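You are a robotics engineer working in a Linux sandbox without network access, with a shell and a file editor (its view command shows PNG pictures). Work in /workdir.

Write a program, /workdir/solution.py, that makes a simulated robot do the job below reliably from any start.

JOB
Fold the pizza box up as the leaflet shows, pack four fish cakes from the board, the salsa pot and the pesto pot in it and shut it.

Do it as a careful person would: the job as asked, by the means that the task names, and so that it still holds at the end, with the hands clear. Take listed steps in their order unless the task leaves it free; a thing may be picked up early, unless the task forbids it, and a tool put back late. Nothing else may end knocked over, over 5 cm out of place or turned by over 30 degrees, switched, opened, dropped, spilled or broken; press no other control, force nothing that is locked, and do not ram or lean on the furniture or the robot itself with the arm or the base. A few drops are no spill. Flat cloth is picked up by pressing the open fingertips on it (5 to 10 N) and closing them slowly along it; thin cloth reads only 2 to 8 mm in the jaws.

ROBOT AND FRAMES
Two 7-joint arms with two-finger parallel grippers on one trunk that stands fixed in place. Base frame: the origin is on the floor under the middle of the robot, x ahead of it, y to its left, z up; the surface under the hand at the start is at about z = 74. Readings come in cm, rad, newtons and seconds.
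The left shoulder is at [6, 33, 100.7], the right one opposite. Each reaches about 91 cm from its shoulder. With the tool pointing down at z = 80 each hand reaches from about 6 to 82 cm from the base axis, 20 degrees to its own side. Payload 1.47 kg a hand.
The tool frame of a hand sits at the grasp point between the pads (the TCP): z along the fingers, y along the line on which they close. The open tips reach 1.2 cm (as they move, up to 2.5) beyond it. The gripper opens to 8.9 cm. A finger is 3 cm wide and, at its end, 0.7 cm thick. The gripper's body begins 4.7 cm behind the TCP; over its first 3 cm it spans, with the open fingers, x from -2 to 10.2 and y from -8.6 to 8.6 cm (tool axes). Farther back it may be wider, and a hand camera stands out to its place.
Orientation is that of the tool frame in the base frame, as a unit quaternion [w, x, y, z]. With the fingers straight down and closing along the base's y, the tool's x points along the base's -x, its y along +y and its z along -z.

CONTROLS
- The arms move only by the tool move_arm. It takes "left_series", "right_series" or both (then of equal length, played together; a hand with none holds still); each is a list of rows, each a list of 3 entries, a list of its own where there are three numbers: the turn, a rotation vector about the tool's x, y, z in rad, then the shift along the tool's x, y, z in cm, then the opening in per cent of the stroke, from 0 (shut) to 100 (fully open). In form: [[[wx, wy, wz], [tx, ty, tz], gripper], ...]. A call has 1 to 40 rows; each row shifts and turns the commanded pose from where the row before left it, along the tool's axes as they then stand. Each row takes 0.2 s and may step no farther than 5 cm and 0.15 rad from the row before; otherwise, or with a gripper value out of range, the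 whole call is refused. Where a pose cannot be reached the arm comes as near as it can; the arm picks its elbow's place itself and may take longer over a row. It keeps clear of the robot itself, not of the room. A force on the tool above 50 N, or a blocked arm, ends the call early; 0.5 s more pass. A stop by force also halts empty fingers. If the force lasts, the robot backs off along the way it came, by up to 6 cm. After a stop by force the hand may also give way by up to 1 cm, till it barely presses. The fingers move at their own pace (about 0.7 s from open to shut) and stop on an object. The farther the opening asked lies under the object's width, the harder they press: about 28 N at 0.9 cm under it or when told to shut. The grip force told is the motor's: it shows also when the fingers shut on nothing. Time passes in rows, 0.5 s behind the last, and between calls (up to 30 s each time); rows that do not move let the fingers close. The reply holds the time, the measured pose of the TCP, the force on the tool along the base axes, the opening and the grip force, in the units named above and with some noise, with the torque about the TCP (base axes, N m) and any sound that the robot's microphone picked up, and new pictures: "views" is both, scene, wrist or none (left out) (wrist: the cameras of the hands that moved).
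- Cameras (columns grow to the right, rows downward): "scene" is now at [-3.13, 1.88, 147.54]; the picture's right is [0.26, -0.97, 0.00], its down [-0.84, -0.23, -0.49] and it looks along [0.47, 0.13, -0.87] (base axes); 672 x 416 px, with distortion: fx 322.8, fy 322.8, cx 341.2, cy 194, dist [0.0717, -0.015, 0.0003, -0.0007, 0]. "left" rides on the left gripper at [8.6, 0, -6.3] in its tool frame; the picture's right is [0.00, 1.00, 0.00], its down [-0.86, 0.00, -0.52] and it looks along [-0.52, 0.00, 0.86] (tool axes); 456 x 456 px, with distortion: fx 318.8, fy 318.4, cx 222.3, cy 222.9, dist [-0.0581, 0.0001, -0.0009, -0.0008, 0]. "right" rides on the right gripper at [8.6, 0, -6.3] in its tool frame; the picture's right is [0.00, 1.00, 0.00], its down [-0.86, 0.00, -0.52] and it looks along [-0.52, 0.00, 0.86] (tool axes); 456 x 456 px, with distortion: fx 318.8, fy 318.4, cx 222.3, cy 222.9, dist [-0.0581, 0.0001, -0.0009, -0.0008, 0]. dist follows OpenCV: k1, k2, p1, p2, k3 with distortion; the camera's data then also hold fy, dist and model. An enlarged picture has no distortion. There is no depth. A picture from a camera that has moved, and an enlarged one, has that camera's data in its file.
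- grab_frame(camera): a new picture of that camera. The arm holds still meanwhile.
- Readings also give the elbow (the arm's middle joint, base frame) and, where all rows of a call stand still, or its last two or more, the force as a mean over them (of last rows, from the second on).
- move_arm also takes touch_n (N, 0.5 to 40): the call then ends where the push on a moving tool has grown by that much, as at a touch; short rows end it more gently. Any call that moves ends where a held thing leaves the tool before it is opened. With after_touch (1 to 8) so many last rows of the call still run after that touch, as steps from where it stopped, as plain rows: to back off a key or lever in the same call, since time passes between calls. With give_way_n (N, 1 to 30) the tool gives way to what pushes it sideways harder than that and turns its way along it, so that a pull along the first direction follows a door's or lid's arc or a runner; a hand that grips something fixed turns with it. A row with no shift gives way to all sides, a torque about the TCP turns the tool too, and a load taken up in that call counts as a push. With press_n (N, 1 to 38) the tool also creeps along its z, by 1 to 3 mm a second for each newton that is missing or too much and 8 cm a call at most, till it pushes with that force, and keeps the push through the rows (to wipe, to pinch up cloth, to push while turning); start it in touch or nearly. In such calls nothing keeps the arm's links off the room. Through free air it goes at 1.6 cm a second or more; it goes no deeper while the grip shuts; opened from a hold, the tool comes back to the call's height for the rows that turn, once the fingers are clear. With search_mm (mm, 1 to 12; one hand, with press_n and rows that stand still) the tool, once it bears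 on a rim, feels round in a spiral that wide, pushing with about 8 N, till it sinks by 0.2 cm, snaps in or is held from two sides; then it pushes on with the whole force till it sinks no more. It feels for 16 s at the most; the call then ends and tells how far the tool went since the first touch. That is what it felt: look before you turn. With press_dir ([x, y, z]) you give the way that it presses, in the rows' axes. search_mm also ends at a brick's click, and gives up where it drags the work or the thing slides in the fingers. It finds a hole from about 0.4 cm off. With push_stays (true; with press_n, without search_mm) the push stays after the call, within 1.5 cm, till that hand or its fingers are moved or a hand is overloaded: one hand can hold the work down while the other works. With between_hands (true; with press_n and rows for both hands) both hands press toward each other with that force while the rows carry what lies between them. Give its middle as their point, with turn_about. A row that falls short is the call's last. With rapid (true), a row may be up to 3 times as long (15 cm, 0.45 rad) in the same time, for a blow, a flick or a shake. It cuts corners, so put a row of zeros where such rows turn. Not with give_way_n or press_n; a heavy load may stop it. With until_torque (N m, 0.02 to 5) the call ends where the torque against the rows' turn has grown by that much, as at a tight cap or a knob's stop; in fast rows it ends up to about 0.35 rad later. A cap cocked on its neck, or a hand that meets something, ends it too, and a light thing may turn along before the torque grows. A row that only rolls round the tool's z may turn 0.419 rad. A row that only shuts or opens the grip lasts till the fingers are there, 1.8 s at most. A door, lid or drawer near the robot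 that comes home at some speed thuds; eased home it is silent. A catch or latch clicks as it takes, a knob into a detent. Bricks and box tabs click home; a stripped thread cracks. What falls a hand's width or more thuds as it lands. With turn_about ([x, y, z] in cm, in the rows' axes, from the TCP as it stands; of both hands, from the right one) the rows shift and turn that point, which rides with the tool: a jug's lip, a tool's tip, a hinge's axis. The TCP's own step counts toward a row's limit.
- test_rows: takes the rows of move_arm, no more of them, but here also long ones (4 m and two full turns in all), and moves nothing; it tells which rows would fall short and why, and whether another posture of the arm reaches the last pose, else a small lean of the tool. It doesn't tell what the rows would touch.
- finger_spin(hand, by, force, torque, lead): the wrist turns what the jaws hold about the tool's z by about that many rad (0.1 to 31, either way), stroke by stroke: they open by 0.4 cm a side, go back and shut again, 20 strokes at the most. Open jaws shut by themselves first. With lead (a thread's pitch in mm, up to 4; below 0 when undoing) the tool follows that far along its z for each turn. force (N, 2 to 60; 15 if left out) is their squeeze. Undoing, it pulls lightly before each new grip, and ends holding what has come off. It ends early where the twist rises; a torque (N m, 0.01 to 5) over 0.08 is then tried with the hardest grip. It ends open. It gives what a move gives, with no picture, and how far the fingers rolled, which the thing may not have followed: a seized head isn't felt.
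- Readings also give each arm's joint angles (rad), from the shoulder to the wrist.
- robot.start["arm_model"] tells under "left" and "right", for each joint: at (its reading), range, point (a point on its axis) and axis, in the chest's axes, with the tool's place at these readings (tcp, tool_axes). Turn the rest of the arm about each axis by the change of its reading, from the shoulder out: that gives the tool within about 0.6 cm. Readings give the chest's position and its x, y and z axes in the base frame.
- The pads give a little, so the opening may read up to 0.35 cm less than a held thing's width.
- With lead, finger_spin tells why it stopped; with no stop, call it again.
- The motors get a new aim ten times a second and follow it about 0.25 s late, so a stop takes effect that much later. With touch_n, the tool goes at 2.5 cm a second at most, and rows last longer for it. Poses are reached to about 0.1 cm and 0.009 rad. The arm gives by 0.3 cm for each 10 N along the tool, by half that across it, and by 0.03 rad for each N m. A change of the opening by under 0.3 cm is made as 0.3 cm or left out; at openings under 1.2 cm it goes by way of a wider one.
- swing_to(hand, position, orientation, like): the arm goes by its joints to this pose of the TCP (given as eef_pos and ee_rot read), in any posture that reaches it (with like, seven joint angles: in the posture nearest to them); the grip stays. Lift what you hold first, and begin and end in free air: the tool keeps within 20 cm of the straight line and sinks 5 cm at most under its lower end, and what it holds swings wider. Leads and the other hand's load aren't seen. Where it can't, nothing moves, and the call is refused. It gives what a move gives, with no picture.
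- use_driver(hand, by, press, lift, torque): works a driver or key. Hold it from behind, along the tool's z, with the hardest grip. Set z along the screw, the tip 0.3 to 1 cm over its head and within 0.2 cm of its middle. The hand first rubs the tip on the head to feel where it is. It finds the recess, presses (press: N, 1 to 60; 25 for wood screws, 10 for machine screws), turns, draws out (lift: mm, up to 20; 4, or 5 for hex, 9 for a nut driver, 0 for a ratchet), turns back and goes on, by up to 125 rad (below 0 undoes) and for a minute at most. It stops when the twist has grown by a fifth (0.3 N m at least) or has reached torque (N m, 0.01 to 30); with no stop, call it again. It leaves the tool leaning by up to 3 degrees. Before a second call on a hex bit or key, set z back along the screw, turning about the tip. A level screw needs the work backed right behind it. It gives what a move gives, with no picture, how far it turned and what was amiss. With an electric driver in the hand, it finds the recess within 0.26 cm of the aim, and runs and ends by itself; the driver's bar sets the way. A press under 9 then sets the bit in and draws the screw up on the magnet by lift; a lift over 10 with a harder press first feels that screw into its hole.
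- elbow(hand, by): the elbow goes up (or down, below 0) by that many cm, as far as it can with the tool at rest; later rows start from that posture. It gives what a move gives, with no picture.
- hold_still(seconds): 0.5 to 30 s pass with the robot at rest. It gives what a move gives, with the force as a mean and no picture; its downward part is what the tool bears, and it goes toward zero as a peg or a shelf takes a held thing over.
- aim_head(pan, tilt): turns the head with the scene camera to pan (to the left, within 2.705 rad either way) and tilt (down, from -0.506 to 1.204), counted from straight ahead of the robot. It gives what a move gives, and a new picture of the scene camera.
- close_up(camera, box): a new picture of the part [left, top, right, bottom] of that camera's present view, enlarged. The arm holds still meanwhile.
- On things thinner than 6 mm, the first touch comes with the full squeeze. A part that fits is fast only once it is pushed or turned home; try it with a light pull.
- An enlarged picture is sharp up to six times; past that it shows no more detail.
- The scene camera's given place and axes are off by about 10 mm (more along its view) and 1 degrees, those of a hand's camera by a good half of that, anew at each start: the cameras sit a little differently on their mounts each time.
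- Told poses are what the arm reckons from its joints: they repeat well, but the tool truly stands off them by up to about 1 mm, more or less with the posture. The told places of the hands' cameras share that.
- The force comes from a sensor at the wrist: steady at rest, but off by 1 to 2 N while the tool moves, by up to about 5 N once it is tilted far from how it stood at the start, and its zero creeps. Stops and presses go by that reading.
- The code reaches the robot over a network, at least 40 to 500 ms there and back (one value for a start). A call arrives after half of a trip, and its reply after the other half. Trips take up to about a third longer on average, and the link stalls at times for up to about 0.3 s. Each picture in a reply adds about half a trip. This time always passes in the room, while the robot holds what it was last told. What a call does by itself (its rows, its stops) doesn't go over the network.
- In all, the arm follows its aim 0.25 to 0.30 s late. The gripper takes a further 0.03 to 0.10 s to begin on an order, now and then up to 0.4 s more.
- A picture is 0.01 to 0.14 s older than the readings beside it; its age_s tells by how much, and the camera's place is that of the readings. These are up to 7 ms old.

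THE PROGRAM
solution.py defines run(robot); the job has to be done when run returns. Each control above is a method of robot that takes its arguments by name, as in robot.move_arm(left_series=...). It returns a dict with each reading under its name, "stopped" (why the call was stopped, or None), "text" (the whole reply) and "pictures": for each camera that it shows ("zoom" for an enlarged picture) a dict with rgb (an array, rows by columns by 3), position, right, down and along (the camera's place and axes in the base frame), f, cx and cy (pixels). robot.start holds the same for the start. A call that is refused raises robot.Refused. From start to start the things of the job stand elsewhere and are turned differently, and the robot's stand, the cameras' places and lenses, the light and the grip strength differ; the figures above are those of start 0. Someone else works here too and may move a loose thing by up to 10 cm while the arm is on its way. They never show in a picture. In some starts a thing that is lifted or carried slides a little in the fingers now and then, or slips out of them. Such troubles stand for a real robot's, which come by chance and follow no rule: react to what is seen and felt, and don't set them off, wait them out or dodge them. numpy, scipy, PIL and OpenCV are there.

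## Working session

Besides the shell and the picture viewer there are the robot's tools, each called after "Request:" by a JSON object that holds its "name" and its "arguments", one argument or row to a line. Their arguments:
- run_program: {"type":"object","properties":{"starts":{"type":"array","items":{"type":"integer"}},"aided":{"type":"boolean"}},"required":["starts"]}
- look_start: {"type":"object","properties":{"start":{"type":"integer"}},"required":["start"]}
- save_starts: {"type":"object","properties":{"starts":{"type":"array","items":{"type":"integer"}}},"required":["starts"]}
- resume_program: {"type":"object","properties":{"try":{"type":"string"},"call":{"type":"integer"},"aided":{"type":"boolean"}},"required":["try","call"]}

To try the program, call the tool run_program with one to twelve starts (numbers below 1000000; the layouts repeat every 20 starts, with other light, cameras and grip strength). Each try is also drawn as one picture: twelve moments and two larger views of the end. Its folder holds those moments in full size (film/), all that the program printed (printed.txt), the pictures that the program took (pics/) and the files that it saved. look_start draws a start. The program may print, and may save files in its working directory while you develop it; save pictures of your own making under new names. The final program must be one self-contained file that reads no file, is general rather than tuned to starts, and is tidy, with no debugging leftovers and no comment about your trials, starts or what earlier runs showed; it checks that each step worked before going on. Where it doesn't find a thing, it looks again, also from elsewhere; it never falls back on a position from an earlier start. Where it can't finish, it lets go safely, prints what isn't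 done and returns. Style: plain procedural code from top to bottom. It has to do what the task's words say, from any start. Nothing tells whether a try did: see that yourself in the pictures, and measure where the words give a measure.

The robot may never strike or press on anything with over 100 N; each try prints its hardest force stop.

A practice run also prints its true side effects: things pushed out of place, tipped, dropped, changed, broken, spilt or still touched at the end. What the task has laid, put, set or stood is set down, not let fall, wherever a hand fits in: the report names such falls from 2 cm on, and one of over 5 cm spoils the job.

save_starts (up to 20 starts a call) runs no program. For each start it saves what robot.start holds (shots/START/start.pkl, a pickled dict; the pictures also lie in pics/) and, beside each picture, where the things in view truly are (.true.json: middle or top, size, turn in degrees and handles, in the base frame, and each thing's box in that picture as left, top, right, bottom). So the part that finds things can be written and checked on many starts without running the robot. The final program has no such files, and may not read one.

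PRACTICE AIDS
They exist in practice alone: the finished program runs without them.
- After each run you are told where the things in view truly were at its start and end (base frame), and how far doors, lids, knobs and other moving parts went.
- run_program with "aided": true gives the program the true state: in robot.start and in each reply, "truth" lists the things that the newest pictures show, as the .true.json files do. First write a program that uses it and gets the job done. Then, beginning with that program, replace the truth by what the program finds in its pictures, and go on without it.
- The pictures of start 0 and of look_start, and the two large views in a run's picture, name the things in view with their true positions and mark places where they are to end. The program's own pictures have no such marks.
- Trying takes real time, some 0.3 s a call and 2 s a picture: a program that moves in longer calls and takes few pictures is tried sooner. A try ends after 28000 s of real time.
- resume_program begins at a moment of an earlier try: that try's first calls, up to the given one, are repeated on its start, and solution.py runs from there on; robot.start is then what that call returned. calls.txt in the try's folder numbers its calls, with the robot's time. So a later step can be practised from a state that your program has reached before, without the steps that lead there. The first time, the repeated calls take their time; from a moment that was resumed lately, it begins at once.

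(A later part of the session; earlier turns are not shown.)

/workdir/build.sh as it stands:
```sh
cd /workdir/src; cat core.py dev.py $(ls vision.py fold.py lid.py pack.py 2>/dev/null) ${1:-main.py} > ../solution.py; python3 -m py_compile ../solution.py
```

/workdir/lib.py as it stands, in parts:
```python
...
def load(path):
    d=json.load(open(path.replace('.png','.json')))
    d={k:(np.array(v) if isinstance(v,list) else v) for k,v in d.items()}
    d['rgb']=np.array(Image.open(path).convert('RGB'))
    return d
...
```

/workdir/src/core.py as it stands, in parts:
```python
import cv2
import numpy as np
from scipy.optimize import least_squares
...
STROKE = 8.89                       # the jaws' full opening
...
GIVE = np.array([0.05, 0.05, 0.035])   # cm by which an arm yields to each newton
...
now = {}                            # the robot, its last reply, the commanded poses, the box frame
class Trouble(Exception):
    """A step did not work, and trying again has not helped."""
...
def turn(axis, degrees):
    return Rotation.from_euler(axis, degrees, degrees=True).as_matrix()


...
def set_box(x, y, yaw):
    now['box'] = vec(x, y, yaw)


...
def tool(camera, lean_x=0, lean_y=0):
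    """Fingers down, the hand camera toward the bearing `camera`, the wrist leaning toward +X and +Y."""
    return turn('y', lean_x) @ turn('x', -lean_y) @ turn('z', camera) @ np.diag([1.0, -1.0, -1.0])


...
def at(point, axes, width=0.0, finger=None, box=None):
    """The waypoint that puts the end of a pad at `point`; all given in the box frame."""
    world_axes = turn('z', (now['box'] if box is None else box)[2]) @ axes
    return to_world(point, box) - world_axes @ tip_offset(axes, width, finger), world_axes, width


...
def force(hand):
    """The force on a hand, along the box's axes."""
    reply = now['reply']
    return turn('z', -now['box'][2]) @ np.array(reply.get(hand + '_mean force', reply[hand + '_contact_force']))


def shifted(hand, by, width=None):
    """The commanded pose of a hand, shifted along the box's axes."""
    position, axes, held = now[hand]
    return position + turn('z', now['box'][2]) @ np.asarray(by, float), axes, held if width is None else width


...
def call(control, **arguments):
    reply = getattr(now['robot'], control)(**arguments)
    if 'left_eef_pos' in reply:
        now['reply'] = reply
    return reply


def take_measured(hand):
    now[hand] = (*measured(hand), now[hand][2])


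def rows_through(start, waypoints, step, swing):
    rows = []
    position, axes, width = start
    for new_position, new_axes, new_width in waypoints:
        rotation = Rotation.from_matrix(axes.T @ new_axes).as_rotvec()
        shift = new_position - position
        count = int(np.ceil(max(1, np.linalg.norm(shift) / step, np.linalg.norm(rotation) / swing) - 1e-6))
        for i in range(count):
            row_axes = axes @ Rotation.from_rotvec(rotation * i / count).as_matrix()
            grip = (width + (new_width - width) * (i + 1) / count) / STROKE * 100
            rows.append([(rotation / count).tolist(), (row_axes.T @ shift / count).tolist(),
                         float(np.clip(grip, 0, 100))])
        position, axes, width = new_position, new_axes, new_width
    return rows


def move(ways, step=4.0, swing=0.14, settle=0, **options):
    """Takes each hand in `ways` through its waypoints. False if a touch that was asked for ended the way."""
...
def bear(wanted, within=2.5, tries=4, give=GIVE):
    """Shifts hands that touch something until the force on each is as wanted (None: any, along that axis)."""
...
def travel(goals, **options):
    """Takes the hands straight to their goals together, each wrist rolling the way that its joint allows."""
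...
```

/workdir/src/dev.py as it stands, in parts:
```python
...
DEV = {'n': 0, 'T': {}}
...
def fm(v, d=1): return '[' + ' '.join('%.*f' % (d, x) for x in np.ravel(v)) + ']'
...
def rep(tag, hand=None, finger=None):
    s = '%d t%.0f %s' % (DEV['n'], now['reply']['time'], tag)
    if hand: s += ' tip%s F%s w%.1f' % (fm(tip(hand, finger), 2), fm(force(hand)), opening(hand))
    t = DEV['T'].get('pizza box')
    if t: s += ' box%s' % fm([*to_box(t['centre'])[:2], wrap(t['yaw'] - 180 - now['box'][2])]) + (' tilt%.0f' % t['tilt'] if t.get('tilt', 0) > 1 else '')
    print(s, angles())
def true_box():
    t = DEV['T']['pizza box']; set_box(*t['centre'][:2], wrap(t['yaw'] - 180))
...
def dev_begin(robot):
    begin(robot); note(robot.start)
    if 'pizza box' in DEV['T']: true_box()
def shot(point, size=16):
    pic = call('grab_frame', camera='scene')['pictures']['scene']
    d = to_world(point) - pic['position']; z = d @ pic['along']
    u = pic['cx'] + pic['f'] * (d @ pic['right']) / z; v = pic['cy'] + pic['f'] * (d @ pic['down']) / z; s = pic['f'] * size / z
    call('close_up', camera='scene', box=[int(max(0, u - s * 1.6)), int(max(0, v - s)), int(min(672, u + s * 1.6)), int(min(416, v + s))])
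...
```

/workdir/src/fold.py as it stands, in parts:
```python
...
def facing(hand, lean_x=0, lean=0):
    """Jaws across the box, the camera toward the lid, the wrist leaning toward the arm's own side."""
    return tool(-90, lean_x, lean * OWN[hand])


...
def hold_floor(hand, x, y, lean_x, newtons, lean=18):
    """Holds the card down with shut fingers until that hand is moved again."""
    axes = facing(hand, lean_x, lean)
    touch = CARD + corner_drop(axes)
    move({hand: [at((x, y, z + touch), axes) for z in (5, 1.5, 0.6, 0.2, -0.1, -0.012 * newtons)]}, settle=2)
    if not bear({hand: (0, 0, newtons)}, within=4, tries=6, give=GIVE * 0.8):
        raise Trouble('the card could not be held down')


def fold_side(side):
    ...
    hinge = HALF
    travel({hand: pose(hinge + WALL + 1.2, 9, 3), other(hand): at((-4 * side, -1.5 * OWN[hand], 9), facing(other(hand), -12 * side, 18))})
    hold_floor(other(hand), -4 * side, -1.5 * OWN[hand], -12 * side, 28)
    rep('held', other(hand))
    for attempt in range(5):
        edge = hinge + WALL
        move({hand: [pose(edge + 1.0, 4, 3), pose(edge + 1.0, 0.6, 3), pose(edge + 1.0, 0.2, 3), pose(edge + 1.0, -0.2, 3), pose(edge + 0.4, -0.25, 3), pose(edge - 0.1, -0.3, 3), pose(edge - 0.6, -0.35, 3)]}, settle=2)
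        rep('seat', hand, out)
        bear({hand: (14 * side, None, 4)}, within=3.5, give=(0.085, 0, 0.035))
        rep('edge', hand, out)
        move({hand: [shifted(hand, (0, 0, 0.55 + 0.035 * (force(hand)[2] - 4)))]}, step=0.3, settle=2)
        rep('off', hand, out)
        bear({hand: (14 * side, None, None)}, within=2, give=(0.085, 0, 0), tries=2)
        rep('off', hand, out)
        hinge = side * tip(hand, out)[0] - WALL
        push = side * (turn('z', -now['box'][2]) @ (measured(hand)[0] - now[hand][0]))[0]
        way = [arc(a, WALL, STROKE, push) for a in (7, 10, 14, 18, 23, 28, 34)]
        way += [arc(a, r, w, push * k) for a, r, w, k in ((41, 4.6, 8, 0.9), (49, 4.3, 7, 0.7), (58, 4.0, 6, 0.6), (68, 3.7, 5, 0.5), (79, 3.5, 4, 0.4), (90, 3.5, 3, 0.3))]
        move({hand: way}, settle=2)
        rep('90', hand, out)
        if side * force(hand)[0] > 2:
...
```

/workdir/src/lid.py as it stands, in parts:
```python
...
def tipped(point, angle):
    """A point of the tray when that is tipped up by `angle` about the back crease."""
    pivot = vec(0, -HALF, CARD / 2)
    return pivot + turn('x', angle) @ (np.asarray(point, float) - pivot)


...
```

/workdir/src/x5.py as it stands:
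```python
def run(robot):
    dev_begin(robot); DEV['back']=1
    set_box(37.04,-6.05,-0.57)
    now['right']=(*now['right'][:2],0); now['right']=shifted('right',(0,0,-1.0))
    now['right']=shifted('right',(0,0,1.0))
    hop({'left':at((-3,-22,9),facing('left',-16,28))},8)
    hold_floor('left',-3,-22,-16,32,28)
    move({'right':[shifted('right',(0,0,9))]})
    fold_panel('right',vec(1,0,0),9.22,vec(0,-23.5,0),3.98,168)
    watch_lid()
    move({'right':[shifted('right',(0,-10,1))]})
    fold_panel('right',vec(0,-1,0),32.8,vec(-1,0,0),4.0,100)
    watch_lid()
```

Request:
{"name": "resume_program", "arguments": {
  "try": "runs/045_start0",
  "call": 159,
  "aided": true
}}

```text
start 0: the program crashed; ended at 328 s after 8 calls; force stops 0; side effects: cake box lid is still touched; picture: runs/046_start0/film.png
truly, at the start (base frame, cm): pizza box middle [36.3, -8.8, 74.1], turned -178.0 degrees; fish cake middle [44.7, 29.6, 76.2], turned 169.0 degrees; pizza box inside top [36.3, -9.0, 74.3], turned -178.0 degrees; fish cake middle [34.0, 35.1, 76.2], turned 19.0 degrees; fish cake middle [36.8, 26.9, 76.2], turned 119.0 degrees; fish cake middle [41.9, 37.8, 76.2], turned 69.0 degrees; salsa pot middle [39.7, 18.4, 76.5], turned -161.0 degrees; pesto pot middle [47.6, 21.1, 76.5], turned -141.0 degrees; pizza box left front ear middle [47.8, 3.9, 74.1], turned to -0.0 degrees (shut 90.0, open 0.0); pizza box left side middle [48.3, -8.4, 74.1], turned to 0.0 degrees (shut 90.0, open 0.0); pizza box front wall middle [35.8, 3.2, 74.1], turned to -0.0 degrees (shut 90.0, open 0.0); pizza box wall top middle [35.7, 6.0, 74.1], turned to -0.0 degrees (shut 90.0, open 0.0); pizza box inner wall middle [35.6, 8.7, 74.1], turned to 0.0 degrees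 (shut 90.0, open 0.0); pizza box left back ear middle [48.8, -20.4, 74.1], turned to 0.0 degrees (shut 90.0, open 0.0); pizza box back wall middle [36.8, -20.9, 74.1], turned to -0.0 degrees (shut 90.0, open 0.0); board middle [40.8, 28.1, 74.6], turned -161.0 degrees
truly, at the end (base frame, cm): pizza box middle [37.0, -7.8, 79.7], turned 180.0 degrees; fish cake middle [41.9, 37.8, 76.2], turned 69.0 degrees; pizza box lid middle [36.9, -29.7, 74.1], turned to 0.0 degrees (shut 90.0, open 0.0); pizza box right lid wing middle [27.7, -29.9, 76.0], turned to 92.3 degrees (shut 90.0, open 0.0); pizza box left lid wing middle [48.0, -30.1, 74.2], turned to 0.1 degrees (shut 90.0, open 0.0); pizza box back wall middle [37.0, -18.1, 74.1], turned to 35.1 degrees (shut 90.0, open 0.0); pizza box right back ear middle [30.0, -16.7, 76.3], turned to 90.2 degrees (shut 90.0, open 0.0); pizza box lid flap middle [36.8, -40.8, 74.2], turned to 0.2 degrees (shut 90.0, open 0.0); pizza box left back ear middle [44.0, -17.0, 76.3], turned to 87.0 degrees (shut 90.0, open 0.0); pizza box right side middle [27.4, -9.1, 81.7], turned to 90.3 degrees (shut 90.0, open 0.0); pizza box left side middle [46.7, -9.3, 81.7], turned to 88.8 degrees (shut 90.0, open 0.0); pizza box wall top middle [37.1, -2.9, 89.1], turned to 82.4 degrees (shut 90.0, open 0.0); pizza box inner wall middle [37.1, -1.9, 86.9], turned to 96.7 degrees (shut 90.0, open 0.0); pizza box front wall middle [37.1, -1.3, 87.3], turned to 89.5 degrees (shut 90.0, open 0.0); box leaflet middle [75.6, -16.7, 87.3], turned -79.0 degrees
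truly, parts that move: pizza box left front ear turns from 90 (shut) to 0 (open) degrees: -0 at the start, -0 to -0 on the way, -0 at the end; pizza box left side turns from 90 (shut) to 0 (open) degrees: 0 at the start, 0 to 88.8 on the way, 88.8 at the end; pizza box front wall turns from 90 (shut) to 0 (open) degrees: -0 at the start, -0 to 89.5 on the way, 89.5 at the end; pizza box wall top turns from 90 (shut) to 0 (open) degrees: -0 at the start, -0 to 82.4 on the way, 82.4 at the end; pizza box inner wall turns from 90 (shut) to 0 (open) degrees: 0 at the start, 0 to 96.7 on the way, 96.7 at the end; pizza box left back ear turns from 90 (shut) to 0 (open) degrees: 0 at the start, 0 to 87 on the way, 87 at the end; pizza box back wall turns from 90 (shut) to 0 (open) degrees: -0 at the start, -0 to 36.1 on the way, 35.1 at the end; pizza box lid turns from 90 (shut) to 0 (open) degrees: 0 at the start, -0.8 to 0 on the way, 0 at the end
Traceback (most recent call last):
  File "solution.py", line 568, in run
    hold_floor('left',-3,-22,-16,32,28)
    ~~~~~~~~~~^^^^^^^^^^^^^^^^^^^^^^^^^
  File "solution.py", line 348, in hold_floor
    raise Trouble('the card could not be held down')
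<run_path>.Trouble: the card could not be held down
```

```bash
cd /workdir; grep -E '^#|left_eef_pos|left_mean|left_contact|left_grip' runs/046_start0/log.txt | paste - - - - - | cut -c1-230
```

```text
# 1 move_arm {} {'left_series': 5}	left_eef_pos: [33.24, -26.88, 85.01]	left_contact_force: [-0.2, 0.1, 0.0]	left_grip_width: 0.0	# 2 move_arm {} {'left_series': 8}
left_eef_pos: [33.33, -26.86, 77.08]	left_contact_force: [-0.9, 2.4, 4.8]	left_mean force: [-0.76, 2.35, 4.66]	left_grip_width: 0.0	# 3 move_arm {} {'left_series': 4}
left_eef_pos: [33.29, -26.86, 77.03]	left_contact_force: [-2.8, 6.9, 15.1]	left_mean force: [-2.56, 6.88, 14.84]	left_grip_width: 0.0	# 4 move_arm {} {'left_series': 4}
left_eef_pos: [33.28, -26.84, 77.03]	left_contact_force: [-0.9, 4.3, 17.9]	left_mean force: [-0.93, 4.38, 18.09]	left_grip_width: 0.0	# 5 move_arm {} {'left_series': 3}
left_eef_pos: [33.27, -26.82, 77.02]	left_contact_force: [-1.8, 3.4, 22.4]	left_mean force: [-1.81, 3.4, 22.25]	left_grip_width: 0.0	# 6 move_arm {} {'left_series': 3}
left_eef_pos: [33.26, -26.81, 77.01]	left_contact_force: [-1.6, 3.5, 25.9]	left_mean force: [-1.53, 3.6, 25.71]	left_grip_width: 0.0	# 7 move_arm {} {'left_series': 3}
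left_eef_pos: [33.28, -26.78, 77.0]	left_contact_force: [-1.5, 3.5, 27.8]	left_mean force: [-1.48, 3.32, 27.32]	left_grip_width: 0.0	# 8 move_arm {} {'left_series': 3}
left_eef_pos: [33.27, -26.77, 77.0]	left_contact_force: [-0.1, 0.0, 27.1]	left_mean force: [-0.29, 0.34, 26.99]	left_grip_width: 0.0	
```

```bash
cd /workdir; grep -l push_stays runs/*/solution.py | tr '\n' ' '; f=$(grep -l push_stays runs/*/solution.py | tail -1); grep -n -B6 -A6 push_stays $f | head -50; d=$(dirname $f); ls $d; grep -h -i -E 'press|push' $d/log.txt $d/printed.txt 2>/dev/null | sort | uniq -c | sort -rn | head
```

```text
runs/006_start16/solution.py runs/007_start16/solution.py runs/008_start16/solution.py runs/009_start16/solution.py runs/010_start16/solution.py runs/011_start16/solution.py runs/012_start16/solution.py runs/013_start16/solution.py runs/014_start16/solution.py runs/015_start16/solution.py runs/016_start16/solution.py runs/017_start16/solution.py runs/018_start0/solution.py runs/018_start14/solution.py runs/019_start0/solution.py runs/019_start14/solution.py runs/020_start0/solution.py runs/020_start14/solution.py runs/020_start4/solution.py 313-
314-
315-def hold_floor(hand, x, y, lean_x, newtons):
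316-    """Holds the box down with shut fingers on its floor until that hand is moved again."""
317-    axes = facing(hand, lean_x, 22)
318-    move({hand: [at((x, y, 9), axes), at((x, y, 1.3), axes)]})
319:    press(hand, newtons, push_stays=True)
320-
321-
322-def fold_side(side):
323-    """Folds the far (+1) or the near (-1) side wall well past upright, so that it springs back to nearly so."""
324-    hand = 'right' if side > 0 else 'left'
325-    out = vec(side, 0, 0)
film
film.png
log.txt
pics
printed.txt
solution.py
```

```bash
cd /workdir; grep -A8 '^def press' runs/020_start4/solution.py; grep -A22 -m1 'push_stays' runs/020_start0/log.txt | cut -c1-250; grep -h -A22 'push_stays' runs/020_start0/log.txt | grep -v -E '^(left|right|chest|head|time|#|--)' | head; sed -n 1,14p runs/020_start0/printed.txt | cut -c1-170
```

```text
def press(hand, newtons, direction=(0, 0, -1), way=None, **options):
    """Pushes along a direction of the box frame with a set force while the hand goes through `way`."""
    in_tool = now[hand][1].T @ turn('z', now['box'][2]) @ np.asarray(direction, float)
    return move({hand: way or [now[hand]] * 2}, press_n=newtons, press_dir=in_tool.tolist(), **options)


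def travel(goals, **options):
    """Takes the hands straight to their goals together, each wrist rolling the way that its joint allows."""
    def bearing(vector):
# 8 move_arm {'press_n': 28, 'press_dir': [-0.3664205405688386, 0.20791169081775923, 0.9069226627836249], 'push_stays': True} {'left_series': 2}
time: 19.4
left_eef_pos: [32.61, -11.65, 77.03]
left_ee_rot: [-0.061, -0.676, 0.704, -0.209]
left_contact_force: [-2.7, 3.9, 12.8]
left_mean force: [-1.19, 2.32, 7.17]
left_still pressing with: 28
left_ft_torque: [0.2, 0.02, 0.02]
left_grip_width: 0.0
left_finger_force: 22.8
left_joint angles: [0.922, 0.389, 0.08, 2.414, -0.119, -0.098, -0.501]
left_elbow: [15.32, 19.99, 125.81]
right_eef_pos: [48.38, -15.62, 84.5]
right_ee_rot: [-0.017, 0.709, 0.704, -0.017]
right_contact_force: [0.0, -0.2, 0.0]
right_mean force: [0.05, -0.07, 0.12]
right_ft_torque: [0.04, 0.0, -0.01]
right_grip_width: 8.89
right_finger_force: 0.0
right_joint angles: [0.279, 0.164, 0.103, 2.21, 0.002, 0.813, -1.183]
right_elbow: [15.4, -29.68, 128.7]
left joints allow a turn about the tool's z of: [3.491, -4.712]
chest position: [-0.03, 0.02, 100.71]
from [36.3 -8.8 2.0] to [37.0 -14.5 0.0]
3 t11 down tip[0.03 5.98 0.78] F[-0.1 0.8 5.0] w0.0 box[0.0 0.0 0.0] 
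3 t11 down tip[1.94 -28.05 0.76] F[-2.0 0.5 5.5] w0.0 box[0.0 0.0 0.0] 
4 t13 dragged tip[0.12 6.08 0.80] F[-0.9 5.2 10.9] w0.0 box[0.2 0.5 0.0] 
4 t13 dragged tip[2.11 -28.02 0.74] F[0.8 1.8 9.1] w0.0 box[0.2 0.5 0.0] 
10 t23 held tip[-3.90 1.28 0.82] F[-5.0 9.2 27.8] w0.0 box[0.2 -0.3 0.0] 
10 t23 table tip[15.63 -1.55 0.01] F[-0.1 0.2 1.8] w8.9 box[0.2 -0.3 0.0] 
11 t25 edge tip[14.53 -1.72 0.15] F[12.9 -2.1 -0.5] w8.9 box[0.2 -0.3 0.0] 
12 t26 edge tip[14.53 -1.73 0.15] F[13.1 -2.4 -0.4] w8.9 box[0.1 -0.3 0.0] 
13 t29 lift tip[12.41 -1.55 2.53] F[0.2 -0.0 0.1] w8.9 box[0.1 -0.4 0.0] ls=6
14 t31 90 tip[9.78 -1.41 3.65] F[-0.1 -0.3 0.2] w4.0 box[0.1 -0.4 0.0] ls=6
15 t33 over tip[6.37 -1.46 2.17] F[0.4 -0.3 0.0] w2.5 box[0.1 -0.4 0.0] ls=6
16 t35 free tip[12.57 -1.50 8.99] F[-0.1 -0.5 -0.2] w7.0 box[0.1 -0.4 0.0] ls=6
22 t43 held tip[3.99 -1.49 0.78] F[-8.8 -3.4 26.6] w0.0 box[0.1 0.0 0.0] ls=6
```

```bash
cd /workdir; python3 - <<'EOF'
s=open('src/core.py').read()
i=s.index('def bear'); j=s.index('def travel')
s=s[:i]+'''def bear(wanted, within=2.5, tries=5):
    """Shifts hands that touch something until the force on each is as wanted (None: any, along that axis)."""
    gain, before = dict.fromkeys(wanted, 1.0), {}
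    for attempt in range(tries + 1):
        excess = {hand: np.nan_to_num(force(hand) - np.array(newtons, float)) for hand, newtons in wanted.items()}
        if all(np.linalg.norm(newtons) < within for newtons in excess.values()):
            return True
        for hand, last in before.items():
            if np.linalg.norm(last) > within:
                gain[hand] = np.clip(gain[hand] / max(1 - excess[hand] @ last / (last @ last), 0.3), 0.7, 1.8)
        if attempt < tries:
            move({hand: [shifted(hand, newtons * GIVE * gain[hand])] for hand, newtons in excess.items()},
                 step=0.5, settle=2)
        before = excess
    return False


'''+s[j:]
open('src/core.py','w').write(s)
s=open('src/fold.py').read()
s=s.replace("(5, 1.5, 0.6, 0.2, -0.1, -0.012 * newtons)","(5, 1.5, 0.6, 0.1, -0.3, -0.15 - 0.02 * newtons)").replace("within=4, tries=6, give=GIVE * 0.8)","within=5)")
s=s.replace(", give=(0.085, 0, 0.035)","").replace(", give=(0.085, 0, 0)","")
open('src/fold.py','w').write(s)
EOF
sh build.sh x5.py
```

```text
(no output)
```

Request:
{"name": "resume_program", "arguments": {
  "try": "runs/045_start0",
  "call": 159,
  "aided": true
}}

```text
start 0: the program crashed; ended at 336 s after 12 calls; force stops 0; side effects: cake box lid is still touched; picture: runs/047_start0/film.png
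truly, at the start (base frame, cm): pizza box middle [36.3, -8.8, 74.1], turned -178.0 degrees; fish cake middle [44.7, 29.6, 76.2], turned 169.0 degrees; pizza box inside top [36.3, -9.0, 74.3], turned -178.0 degrees; fish cake middle [34.0, 35.1, 76.2], turned 19.0 degrees; fish cake middle [36.8, 26.9, 76.2], turned 119.0 degrees; fish cake middle [41.9, 37.8, 76.2], turned 69.0 degrees; salsa pot middle [39.7, 18.4, 76.5], turned -161.0 degrees; pesto pot middle [47.6, 21.1, 76.5], turned -141.0 degrees; pizza box left front ear middle [47.8, 3.9, 74.1], turned to -0.0 degrees (shut 90.0, open 0.0); pizza box left side middle [48.3, -8.4, 74.1], turned to 0.0 degrees (shut 90.0, open 0.0); pizza box front wall middle [35.8, 3.2, 74.1], turned to -0.0 degrees (shut 90.0, open 0.0); pizza box wall top middle [35.7, 6.0, 74.1], turned to -0.0 degrees (shut 90.0, open 0.0); pizza box inner wall middle [35.6, 8.7, 74.1], turned to 0.0 degrees (shut 90.0, open 0.0); pizza box left back ear middle [48.8, -20.4, 74.1], turned to 0.0 degrees (shut 90.0, open 0.0); pizza box back wall middle [36.8, -20.9, 74.1], turned to -0.0 degrees (shut 90.0, open 0.0); board middle [40.8, 28.1, 74.6], turned -161.0 degrees
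truly, at the end (base frame, cm): pizza box middle [36.9, -7.7, 79.6], turned 179.0 degrees; pizza box left lid wing middle [47.7, -30.1, 74.2], turned to 1.2 degrees (shut 90.0, open 0.0); pizza box lid middle [36.6, -29.6, 74.1], turned to -0.0 degrees (shut 90.0, open 0.0); pizza box right lid wing middle [27.5, -29.8, 76.0], turned to 92.3 degrees (shut 90.0, open 0.0); pizza box back wall middle [36.8, -18.1, 74.1], turned to 34.6 degrees (shut 90.0, open 0.0); pizza box right back ear middle [29.8, -16.6, 76.3], turned to 90.2 degrees (shut 90.0, open 0.0); pizza box left back ear middle [43.8, -17.0, 76.3], turned to 87.0 degrees (shut 90.0, open 0.0); pizza box lid flap middle [36.4, -40.7, 74.2], turned to 0.2 degrees (shut 90.0, open 0.0); pizza box right side middle [27.3, -8.9, 81.6], turned to 90.3 degrees (shut 90.0, open 0.0); pizza box left side middle [46.6, -9.2, 81.6], turned to 88.8 degrees (shut 90.0, open 0.0); pizza box front wall middle [37.0, -1.1, 87.1], turned to 89.5 degrees (shut 90.0, open 0.0); box leaflet middle [75.6, -16.7, 87.3], turned -79.0 degrees
truly, parts that move: pizza box left front ear turns from 90 (shut) to 0 (open) degrees: -0 at the start, -0 to -0 on the way, -0 at the end; pizza box left side turns from 90 (shut) to 0 (open) degrees: 0 at the start, 0 to 88.8 on the way, 88.8 at the end; pizza box front wall turns from 90 (shut) to 0 (open) degrees: -0 at the start, -0 to 89.5 on the way, 89.5 at the end; pizza box wall top turns from 90 (shut) to 0 (open) degrees: -0 at the start, -0 to -0 on the way, -0 at the end; pizza box inner wall turns from 90 (shut) to 0 (open) degrees: 0 at the start, 0 to 0 on the way, 0 at the end; pizza box left back ear turns from 90 (shut) to 0 (open) degrees: 0 at the start, 0 to 87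 on the way, 87 at the end; pizza box back wall turns from 90 (shut) to 0 (open) degrees: -0 at the start, -0 to 35.1 on the way, 34.6 at the end; pizza box lid turns from 90 (shut) to 0 (open) degrees: 0 at the start, 0 to 0 on the way, -0 at the end
8 t330 down tip[14.19 -23.46 -0.20] F[-3.5 -1.3 23.1] w6.6 box[-0.0 -1.8 0.6] tilt35 bw=35 lbe=87 rbe=90 rlw=92
9 t332 seat tip[13.28 -23.42 0.03] F[9.2 -0.9 15.6] w6.5 box[-0.0 -1.8 0.6] tilt35 bw=35 lbe=87 rbe=90 rlw=92
11 t334 edge tip[13.15 -23.47 0.03] F[14.2 -1.0 4.9] w6.5 box[-0.0 -1.8 0.6] tilt35 bw=35 lbe=87 rbe=90 rlw=92
       holder [-2.2 3.9 32.5]
  ! 12 stopped in row 5 (right hand): the held thing left the tool; the commanded pose is now the measured one
Traceback (most recent call last):
  File "solution.py", line 577, in run
    fold_panel('right',vec(1,0,0),9.22,vec(0,-23.5,0),3.98,168)
    ~~~~~~~~~~^^^^^^^^^^^^^^^^^^^^^^^^^^^^^^^^^^^^^^^^^^^^^^^^^
  File "solution.py", line 549, in fold_panel
    move({hand: [arc(a, wide, 4.5, jaws, give) for a in (3, 7, 12, 17, 23, 29, 36, 43)]}, settle=2)
    ~~~~^^^^^^^^^^^^^^^^^^^^^^^^^^^^^^^^^^^^^^^^^^^^^^^^^^^^^^^^^^^^^^^^^^^^^^^^^^^^^^^^^^^^^^^^^^^
  File "solution.py", line 284, in move
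    return _move(ways, **k)
  File "solution.py", line 155, in move
    raise Trouble(reply['stopped'] or 'a pose is out of reach')
<run_path>.Trouble: stopped in row 5 (right hand): the held thing left the tool; the commanded pose is now the measured one
```

```bash
cd /workdir; python3 - <<'EOF'
s=open('src/core.py').read()
i=s.index('def rows_through'); j=s.index('def bear')
s=s[:i]+'''def stations(start, waypoints, step, swing):
    """The poses, one for each row, that lead from `start` through the waypoints."""
    poses = []
    for (position, axes, width), (new_position, new_axes, new_width) in zip([start] + waypoints, waypoints):
        rotation = Rotation.from_matrix(axes.T @ new_axes).as_rotvec()
        shift = new_position - position
        count = int(np.ceil(max(1, np.linalg.norm(shift) / step, np.linalg.norm(rotation) / swing) - 1e-6))
        poses += [(position + shift * t, axes @ Rotation.from_rotvec(rotation * t).as_matrix(),
                   width + (new_width - width) * t) for t in np.arange(1, count + 1) / count]
    return poses


def rows_of(start, poses):
    return [[Rotation.from_matrix(axes.T @ new_axes).as_rotvec().tolist(),
             (axes.T @ (new_position - position)).tolist(), float(np.clip(width / STROKE * 100, 0, 100))]
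            for (position, axes, _), (new_position, new_axes, width) in zip([start] + poses, poses)]


def move(ways, step=4.0, swing=0.14, settle=0, carrying=False, **options):
    """Takes each hand in `ways` through its waypoints. False if a touch, or the loss of a load, ended the way."""
    while ways:
        poses = {hand: stations(now[hand], way, step, swing) for hand, way in ways.items()}
        count = max(len(series) for series in poses.values()) + settle
        poses = {hand: series + series[-1:] * (count - len(series)) for hand, series in poses.items()}
        done, settle = min(count, 40), 0
        reply = call('move_arm', **{hand + '_series': rows_of(now[hand], series[:done])
                                    for hand, series in poses.items()}, **options)
        for hand, series in poses.items():
            now[hand] = series[done - 1]
        if reply['stopped'] or 'short by' in reply['text']:
            for hand in ways:
                take_measured(hand)
            why = reply['stopped'] or 'a pose is out of reach'
            slipped = 'left the tool' in why
            if (slipped and carrying) or (not slipped and reply['stopped'] and 'touch_n' in options):
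                return False
            if not slipped:
                raise Trouble(why)
            done = min(int(re.search(r'row (\\d+)', why).group(1)) if 'row' in why else done, count - 1)
        ways = {hand: series[done:] for hand, series in poses.items() if done < count}
    return True


'''+s[j:]
s=s.replace("import cv2\n","import re\n\nimport cv2\n")
open('src/core.py','w').write(s)
s=open('src/x5.py').read()
s=s.replace("    move({'right':[shifted('right',(0,0,9))]})\n","    move({'right':[shifted('right',(0,0,9))]},settle=2); take_measured('right')\n")
open('src/x5.py','w').write(s)
EOF
grep -h -o 'stopped[^;]*left the tool' runs/*/log.txt | sed 's/[0-9]\+/N/' | sort | uniq -c; sh build.sh x5.py
```

```text
      4 stopped in row N (left hand): the held thing left the tool
      2 stopped in row N (right hand): the held thing left the tool
```

Request:
{"name": "resume_program", "arguments": {
  "try": "runs/045_start0",
  "call": 159,
  "aided": true
}}

```text
start 0: the program ran to its end; ended at 392 s after 37 calls; force stops 0; side effects: cake box lid is still touched; picture: runs/048_start0/film.png
truly, at the start (base frame, cm): pizza box middle [36.3, -8.8, 74.1], turned -178.0 degrees; fish cake middle [44.7, 29.6, 76.2], turned 169.0 degrees; pizza box inside top [36.3, -9.0, 74.3], turned -178.0 degrees; fish cake middle [34.0, 35.1, 76.2], turned 19.0 degrees; fish cake middle [36.8, 26.9, 76.2], turned 119.0 degrees; fish cake middle [41.9, 37.8, 76.2], turned 69.0 degrees; salsa pot middle [39.7, 18.4, 76.5], turned -161.0 degrees; pesto pot middle [47.6, 21.1, 76.5], turned -141.0 degrees; pizza box left front ear middle [47.8, 3.9, 74.1], turned to -0.0 degrees (shut 90.0, open 0.0); pizza box left side middle [48.3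, -8.4, 74.1], turned to 0.0 degrees (shut 90.0, open 0.0); pizza box front wall middle [35.8, 3.2, 74.1], turned to -0.0 degrees (shut 90.0, open 0.0); pizza box wall top middle [35.7, 6.0, 74.1], turned to -0.0 degrees (shut 90.0, open 0.0); pizza box inner wall middle [35.6, 8.7, 74.1], turned to 0.0 degrees (shut 90.0, open 0.0); pizza box left back ear middle [48.8, -20.4, 74.1], turned to 0.0 degrees (shut 90.0, open 0.0); pizza box back wall middle [36.8, -20.9, 74.1], turned to -0.0 degrees (shut 90.0, open 0.0); board middle [40.8, 28.1, 74.6], turned -161.0 degrees
truly, at the end (base frame, cm): pizza box middle [37.0, -7.8, 79.7], turned 180.0 degrees; fish cake middle [41.9, 37.8, 76.2], turned 69.0 degrees; pizza box lid middle [36.9, -29.7, 74.1], turned to 0.0 degrees (shut 90.0, open 0.0); pizza box right lid wing middle [27.7, -29.9, 76.0], turned to 92.3 degrees (shut 90.0, open 0.0); pizza box lid flap middle [36.8, -39.9, 75.8], turned to 56.6 degrees (shut 90.0, open 0.0); pizza box back wall middle [37.0, -18.1, 74.1], turned to 35.1 degrees (shut 90.0, open 0.0); pizza box right back ear middle [30.0, -16.7, 76.3], turned to 90.2 degrees (shut 90.0, open 0.0); pizza box left lid wing middle [45.8, -30.1, 76.0], turned to 97.4 degrees (shut 90.0, open 0.0); pizza box left back ear middle [44.0, -17.0, 76.3], turned to 87.0 degrees (shut 90.0, open 0.0); pizza box right side middle [27.4, -9.1, 81.7], turned to 90.3 degrees (shut 90.0, open 0.0); pizza box left side middle [46.7, -9.3, 81.7], turned to 88.8 degrees (shut 90.0, open 0.0); pizza box front wall middle [37.1, -1.3, 87.3], turned to 89.5 degrees (shut 90.0, open 0.0); box leaflet middle [75.6, -16.7, 87.3], turned -79.0 degrees
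truly, parts that move: pizza box left front ear turns from 90 (shut) to 0 (open) degrees: -0 at the start, -0 to -0 on the way, -0 at the end; pizza box left side turns from 90 (shut) to 0 (open) degrees: 0 at the start, 0 to 88.8 on the way, 88.8 at the end; pizza box front wall turns from 90 (shut) to 0 (open) degrees: -0 at the start, -0 to 89.5 on the way, 89.5 at the end; pizza box wall top turns from 90 (shut) to 0 (open) degrees: -0 at the start, -0 to -0 on the way, -0 at the end; pizza box inner wall turns from 90 (shut) to 0 (open) degrees: 0 at the start, 0 to 0 on the way, 0 at the end; pizza box left back ear turns from 90 (shut) to 0 (open) degrees: 0 at the start, 0 to 87 on the way, 87 at the end; pizza box back wall turns from 90 (shut) to 0 (open) degrees: -0 at the start, -0 to 35.1 on the way, 35.1 at the end; pizza box lid turns from 90 (shut) to 0 (open) degrees: 0 at the start, 0 to 0.1 on the way, 0 at the end
tip[13.18 -23.57 0.20] F[10.2 -0.3 -0.4] w6.5 box[-0.0 -1.8 0.6] tilt35 bw=35 lbe=87 llw=2 rbe=90 rlw=92
10 t333 edge tip[13.17 -23.57 0.26] F[12.3 -0.4 -0.1] w6.5 box[-0.0 -1.8 0.6] tilt35 bw=35 lbe=87 llw=3 rbe=90 rlw=92
       holder [-2.1 4.1 32.4]
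11 t336 crack tip[11.67 -23.55 2.15] F[-0.5 -0.8 -0.2] w6.3 box[-0.0 -1.8 0.6] tilt35 bw=35 lbe=87 llw=5 rbe=90 rlw=92
13 t340 down tip[14.30 -23.49 0.03] F[-1.0 -1.3 2.6] w6.3 box[-0.0 -1.8 0.6] tilt35 bw=35 lbe=87 llw=5 rbe=90 rlw=92
14 t342 seat tip[13.14 -23.48 0.37] F[10.4 -0.8 0.2] w6.5 box[-0.0 -1.8 0.6] tilt35 bw=35 lbe=87 llw=10 rbe=90 rlw=92
15 t343 edge tip[13.12 -23.49 0.42] F[13.5 -0.4 0.1] w6.5 box[-0.0 -1.8 0.6] tilt35 bw=35 lbe=87 llw=11 rbe=90 rlw=92
       holder [-2.1 3.9 32.5]
16 t346 crack tip[12.17 -23.53 2.44] F[8.5 -1.1 1.0] w6.5 box[-0.0 -1.8 0.6] tilt35 bw=35 lbe=87 llw=44 rbe=90 rlw=92
17 t347 rest box[-0.0 -1.8 0.6] tilt35 bw=35 lbe=87 llw=19 rbe=90 rlw=92
18 t349 under tip[12.90 -23.50 0.26] F[-0.2 -0.6 0.0] w6.3 box[-0.0 -1.8 0.6] tilt35 bw=35 lbe=87 llw=19 rbe=90 rlw=92
19 t352 90 tip[9.73 -23.50 3.11] F[5.1 -1.4 2.1] w3.1 box[-0.0 -1.8 0.6] tilt35 bw=35 lbe=87 llw=84 rbe=90 rlw=92
21 t360 over tip[6.38 -23.51 0.99] F[0.4 -1.4 4.6] w2.5 box[-0.0 -1.8 0.6] tilt35 bw=35 lbe=87 llw=166 rbe=90 rlw=92
22 t363 free tip[14.22 -23.56 7.97] F[-0.7 -0.3 -0.2] w6.3 box[-0.0 -1.8 0.6] tilt35 bw=35 lbe=87 llw=97 rbe=90 rlw=92
27 t371 down tip[-0.90 -37.87 0.02] F[-1.9 -1.7 5.6] w6.4 box[-0.0 -1.8 0.6] tilt35 bw=35 lbe=87 llw=97 rbe=90 rlw=92
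28 t372 seat tip[-0.82 -36.67 0.05] F[-0.5 -15.7 2.1] w6.6 box[-0.0 -1.8 0.6] tilt35 bw=35 lbe=87 llw=97 rbe=90 rlw=92
28 t372 edge tip[-0.82 -36.67 0.05] F[-0.5 -15.7 2.1] w6.6 box[-0.0 -1.8 0.6] tilt35 bw=35 lbe=87 llw=97 rbe=90 rlw=92
       holder [-1.9 4.1 32.6]
29 t375 crack tip[-0.82 -35.81 2.52] F[-1.2 -11.4 3.2] w6.5 box[-0.0 -1.8 0.6] tilt35 bw=35 lbe=87 lf=39 llw=97 rbe=90 rlw=92
30 t376 rest box[-0.0 -1.8 0.6] tilt35 bw=35 lbe=87 lf=15 llw=97 rbe=90 rlw=92
31 t379 under tip[-0.88 -36.45 0.18] F[-0.9 -3.1 0.1] w6.4 box[-0.0 -1.8 0.6] tilt35 bw=35 lbe=87 lf=16 llw=97 rbe=90 rlw=92
32 t381 90 tip[-0.83 -32.97 2.84] F[1.9 -4.8 -1.1] w3.1 box[-0.0 -1.8 0.6] tilt35 bw=35 lbe=87 lf=88 llw=97 rbe=90 rlw=92
34 t389 over tip[-0.86 -32.42 2.86] F[0.3 -4.3 0.4] w2.5 box[-0.0 -1.8 0.6] tilt35 bw=35 lbe=87 lf=99 llw=97 rbe=90 rlw=92
35 t391 free tip[-0.91 -37.72 7.98] F[-0.4 -0.8 0.1] w6.3 box[-0.0 -1.8 0.6] tilt35 bw=35 lbe=87 lf=57 llw=97 rbe=90 rlw=92
```

```bash
cd /workdir
python3 - <<'EOF'
import json,glob,numpy as np
for s in range(20):
    T={}
    for f in glob.glob('shots/%d/pics/*.true.json'%s)+glob.glob('shots/%d/*.true.json'%s):
        d=json.load(open(f)); d=d if isinstance(d,list) else d.get('things',d.get('truth'))
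        for t in d:
            if 'cake' in t['name'] or 'pot' in t['name']: T[tuple(t['centre'])]=t
    print(s,len(T),' '.join('%s(%.0f,%.0f)%.0f'%(t['name'][0],*t['centre'][:2],np.hypot(t['centre'][0]-6,t['centre'][1]-33)) for t in T.values()), {tuple(t['size']) for t in T.values()})
EOF
cat >> src/lid.py <<'EOF'


def set_tray_down():
    """The right hand takes the lid by its far wing and lets it rise until the tray stands on the table."""
    def pose(angle, width, back=0.0):
        axes = turn('x', -angle) @ tool(-90, 0, -15)
        return at(tipped((9.0, -21.5, 1.9), -angle) - axes[:, 2] * back, axes, width)

    travel({'right': pose(0, 4, 7)})
    move({'right': [pose(0, 4), pose(0, 0.9)]})
    move({'right': [(*now['right'][:2], 0)]}, settle=2)
    rep('wing held', 'right')
    move({'left': [shifted('left', (0, 0, 5)), shifted('left', (0, 4, 14)), shifted('left', (0, 12, 20))]})
    travel({'left': at((0, 16, 22), facing('left'))})
    for angles in ((5, 10, 16, 22), (28, 34, 39)):
        move({'right': [pose(a, 0) for a in angles]}, step=1.2, settle=2)
        rep('lid up', 'right')
    move({'right': [(*now['right'][:2], 3.5)] * 3})
    move({'right': [pose(39, 3.5, 8)]})
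    rep('lid free', 'right')
EOF
cat > src/x5.py <<'EOF'
def run(robot):
    dev_begin(robot); DEV['back']=1
    set_box(37.04,-6.05,-0.57)
    now['left']=(*now['left'][:2],0)
    set_tray_down(); take_measured('left')
    move({'right':[shifted('right',(0,-15,8))]})
    shot((0,5,2),20); true_box(); rep('down')
    axes=tool(90)
    def P(z,w): return at((34.0,35.1,z),axes,w,box=(0,0,0))
    travel({'left':P(10,6.5)})
    call('grab_frame',camera='left')
    move({'left':[P(1.7,6.5)]},settle=2); rep('at','left')
    for w in (5.3,5.0,4.9,4.8,4.7,4.6,4.5):
        move({'left':[P(1.7,5.7)]},settle=2)
        move({'left':[P(1.7,w)]},settle=3); r=now['reply']
        print(w,r['left_grip_width'],r['left_finger_force'],fm(force('left'),2))
        move({'left':[P(2.3,w)]},settle=5); r=now['reply']
        print('    up',r['left_grip_width'],r['left_finger_force'],fm(force('left'),2),[t['centre'] for t in r['truth'] if t['name']=='fish cake' and abs(t['centre'][1]-35)<1])
        move({'left':[P(1.7,w)]},settle=2)
        if r['left_finger_force']>5.5: break
    move({'left':[P(1.7,6.5)]},settle=2); move({'left':[P(10,6.5)]})
EOF
sh build.sh x5.py; tail -1 runs/048_start0/calls.txt
```

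```text
0 6 f(45,30)39 f(34,35)28 f(37,27)31 f(42,38)36 s(40,18)37 p(48,21)43 {(5.0, 5.0, 2.1), (5.0, 5.0, 2.7)}
1 6 f(48,17)45 f(37,13)37 f(41,20)37 f(44,9)45 s(52,25)47 p(44,28)39 {(5.0, 5.0, 2.1), (5.0, 5.0, 2.7)}
2 6 f(54,30)48 f(59,23)54 f(51,18)48 f(47,26)42 s(50,38)44 p(42,34)36 {(5.0, 5.0, 2.1), (5.0, 5.0, 2.7)}
3 6 f(51,16)48 f(43,25)38 f(52,25)46 f(42,17)40 s(34,26)29 p(33,17)32 {(5.0, 5.0, 2.1), (5.0, 5.0, 2.7)}
4 6 f(55,2)58 f(62,-3)66 f(60,9)59 f(67,4)68 s(72,11)70 p(66,16)62 {(5.0, 5.0, 2.1), (5.0, 5.0, 2.7)}
5 6 f(48,26)43 f(51,18)48 f(59,21)55 f(56,29)51 s(53,38)48 p(46,35)40 {(5.0, 5.0, 2.1), (5.0, 5.0, 2.7)}
6 6 f(45,11)45 f(53,12)51 f(52,21)47 f(43,20)40 s(50,30)44 p(42,28)36 {(5.0, 5.0, 2.1), (5.0, 5.0, 2.7)}
7 6 f(72,19)67 f(62,12)59 f(70,10)68 f(64,21)59 s(55,23)50 p(53,14)50 {(5.0, 5.0, 2.1), (5.0, 5.0, 2.7)}
8 6 f(60,21)56 f(54,10)53 f(52,19)49 f(63,13)60 s(58,30)52 p(50,28)45 {(5.0, 5.0, 2.1), (5.0, 5.0, 2.7)}
9 6 f(39,17)37 f(41,25)36 f(49,24)44 f(48,15)45 s(57,14)54 p(58,22)53 {(5.0, 5.0, 2.1), (5.0, 5.0, 2.7)}
10 6 f(40,28)35 f(35,22)31 f(47,23)42 f(42,16)39 s(48,11)48 p(54,17)50 {(5.0, 5.0, 2.1), (5.0, 5.0, 2.7)}
11 6 f(55,19)51 f(43,21)39 f(48,14)47 f(50,26)44 s(44,33)38 p(38,28)32 {(5.0, 5.0, 2.1), (5.0, 5.0, 2.7)}
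12 6 f(52,14)50 f(64,13)61 f(58,8)58 f(58,20)54 s(71,20)66 p(65,26)59 {(5.0, 5.0, 2.1), (5.0, 5.0, 2.7)}
13 6 f(61,14)58 f(65,22)60 f(53,19)49 f(58,26)52 s(50,31)44 p(46,24)41 {(5.0, 5.0, 2.1), (5.0, 5.0, 2.7)}
14 6 f(52,7)53 f(49,15)47 f(43,4)47 f(41,12)41 s(60,9)59 p(58,17)54 {(5.0, 5.0, 2.1), (5.0, 5.0, 2.7)}
15 6 f(67,24)62 f(55,26)50 f(60,19)56 f(62,30)56 s(48,21)43 p(52,14)50 {(5.0, 5.0, 2.1), (5.0, 5.0, 2.7)}
16 6 f(57,26)52 f(65,29)59 f(54,34)48 f(62,37)56 s(60,17)56 p(68,20)63 {(5.0, 5.0, 2.1), (5.0, 5.0, 2.7)}
17 6 f(51,33)45 f(61,26)56 f(53,24)48 f(60,34)54 s(55,16)52 p(63,17)59 {(5.0, 5.0, 2.1), (5.0, 5.0, 2.7)}
18 6 f(52,34)46 f(60,30)54 f(56,22)52 f(49,26)43 s(45,18)42 p(53,14)51 {(5.0, 5.0, 2.1), (5.0, 5.0, 2.7)}
19 6 f(44,31)38 f(36,21)33 f(35,30)29 f(45,22)40 s(54,24)49 p(52,32)47 {(5.0, 5.0, 2.1), (5.0, 5.0, 2.7)}
196 391.5 s close_up
```

Request:
{"name": "resume_program", "arguments": {
  "try": "runs/048_start0",
  "call": 196,
  "aided": true
}}

```text
start 0: the program ran to its end; ended at 465 s after 46 calls; force stops 0; side effects: none; picture: runs/049_start0/film.png
truly, at the start (base frame, cm): pizza box middle [36.3, -8.8, 74.1], turned -178.0 degrees; fish cake middle [44.7, 29.6, 76.2], turned 169.0 degrees; pizza box inside top [36.3, -9.0, 74.3], turned -178.0 degrees; fish cake middle [34.0, 35.1, 76.2], turned 19.0 degrees; fish cake middle [36.8, 26.9, 76.2], turned 119.0 degrees; fish cake middle [41.9, 37.8, 76.2], turned 69.0 degrees; salsa pot middle [39.7, 18.4, 76.5], turned -161.0 degrees; pesto pot middle [47.6, 21.1, 76.5], turned -141.0 degrees; pizza box left front ear middle [47.8, 3.9, 74.1], turned to -0.0 degrees (shut 90.0, open 0.0); pizza box left side middle [48.3, -8.4, 74.1], turned to 0.0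 degrees (shut 90.0, open 0.0); pizza box front wall middle [35.8, 3.2, 74.1], turned to -0.0 degrees (shut 90.0, open 0.0); pizza box wall top middle [35.7, 6.0, 74.1], turned to -0.0 degrees (shut 90.0, open 0.0); pizza box inner wall middle [35.6, 8.7, 74.1], turned to 0.0 degrees (shut 90.0, open 0.0); pizza box left back ear middle [48.8, -20.4, 74.1], turned to 0.0 degrees (shut 90.0, open 0.0); pizza box back wall middle [36.8, -20.9, 74.1], turned to -0.0 degrees (shut 90.0, open 0.0); board middle [40.8, 28.1, 74.6], turned -161.0 degrees
truly, at the end (base frame, cm): pizza box middle [36.9, -6.0, 74.1], turned 180.0 degrees; fish cake middle [44.7, 29.6, 76.2], turned 169.0 degrees; pizza box inside top [36.9, -6.2, 74.3], turned 180.0 degrees; fish cake middle [34.0, 35.1, 76.2], turned 19.0 degrees; fish cake middle [36.8, 26.9, 76.2], turned 119.0 degrees; fish cake middle [41.9, 37.8, 76.2], turned 69.0 degrees; salsa pot middle [39.7, 18.4, 76.5], turned -161.0 degrees; pesto pot middle [47.6, 21.1, 76.5], turned -141.0 degrees; pizza box lid flap middle [36.6, -33.8, 90.2], turned to 56.6 degrees (shut 90.0, open 0.0); board middle [40.8, 28.1, 74.6], turned -161.0 degrees; pizza box left lid wing middle [45.9, -25.9, 84.4], turned to 89.9 degrees (shut 90.0, open 0.0); pizza box lid middle [36.7, -26.7, 82.7], turned to -0.4 degrees (shut 90.0, open 0.0); pizza box right lid wing middle [27.6, -25.8, 84.4], turned to 92.3 degrees (shut 90.0, open 0.0); pizza box left back ear middle [43.8, -15.5, 76.6], turned to 87.0 degrees (shut 90.0, open 0.0); pizza box back wall middle [36.8, -17.6, 75.6], turned to 37.9 degrees (shut 90.0, open 0.0); pizza box wall top middle [36.9, 3.3, 79.0], turned to 82.4 degrees (shut 90.0, open 0.0)
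truly, parts that move: pizza box left front ear turns from 90 (shut) to 0 (open) degrees: -0 at the start, -0 to -0 on the way, -0 at the end; pizza box left side turns from 90 (shut) to 0 (open) degrees: 0 at the start, 0 to 88.8 on the way, 88.8 at the end; pizza box front wall turns from 90 (shut) to 0 (open) degrees: -0 at the start, -0 to 89.5 on the way, 89.5 at the end; pizza box wall top turns from 90 (shut) to 0 (open) degrees: -0 at the start, -0 to 82.4 on the way, 82.4 at the end; pizza box inner wall turns from 90 (shut) to 0 (open) degrees: 0 at the start, 0 to 96.7 on the way, 96.7 at the end; pizza box left back ear turns from 90 (shut) to 0 (open) degrees: 0 at the start, 0 to 87 on the way, 87 at the end; pizza box back wall turns from 90 (shut) to 0 (open) degrees: -0 at the start, -0 to 38.5 on the way, 37.9 at the end; pizza box lid turns from 90 (shut) to 0 (open) degrees: 0 at the start, -0.4 to 0.3 on the way, -0.4 at the end
3 t398 wing held tip[9.22 -21.49 1.94] F[2.6 -0.5 0.1] w0.3 box[-0.0 -1.8 0.6] tilt35 bw=35 lbe=87 lf=57 llw=91 rbe=90 rlw=92
6 t405 lid up tip[9.02 -19.96 6.25] F[-0.6 -0.8 0.6] w0.3 box[-0.2 -0.2 0.6] tilt8 bw=31 lbe=87 lf=57 llw=90 rbe=90 rlw=92
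7 t407 lid up tip[9.08 -17.73 8.98] F[-0.5 -0.5 -0.2] w0.3 box[-0.1 0.0 0.6] bw=38 lbe=87 lf=57 llw=90 rbe=90 rlw=92
9 t410 lid free tip[8.99 -14.43 16.30] F[-0.5 -0.6 -0.1] w3.5 box[-0.1 0.0 0.6] bw=38 lbe=87 lf=57 llw=90 rbe=90 rlw=92
12 t411 down box[0.0 0.0 0.0] lf=57 llw=90 rlw=92
15 t419 at tip[-3.02 41.06 1.71] F[0.1 0.4 0.0] w6.5 box[0.0 0.0 0.0] bw=38 lbe=87 lf=57 llw=90 rlw=92
5.3 5.33 0.0 [-0.05 0.13 0.28]
    up 5.33 0.1 [-0.19 0.32 0.23] [[34.0, 35.1, 76.2]]
5.0 5.0 0.1 [-0.15 0.13 0.11]
    up 5.0 0.0 [-0.03 0.34 0.15] [[33.9, 35.1, 76.2]]
4.9 4.93 0.4 [-0.13 0.16 -0.04]
    up 4.93 0.6 [-0.25 0.52 -0.05] [[33.9, 35.0, 76.9]]
  ! 29 stopped in row 4 (left hand): the held thing left the tool; the commanded pose is now the measured one
4.8 4.79 0.5 [-0.80 0.30 1.20]
    up 4.79 1.0 [-0.19 0.32 -0.37] [[34.0, 35.1, 76.9]]
4.7 4.72 1.3 [-0.15 0.49 0.14]
    up 4.75 1.1 [0.20 0.25 -0.37] [[34.0, 35.1, 77.0]]
4.6 4.68 1.3 [-0.10 0.24 0.16]
    up 4.68 1.4 [-0.11 0.47 -0.26] [[34.0, 35.1, 77.0]]
4.5 4.61 2.2 [-0.13 0.42 0.20]
    up 4.61 2.5 [-0.18 0.35 -0.25] [[34.0, 35.1, 77.0]]
```

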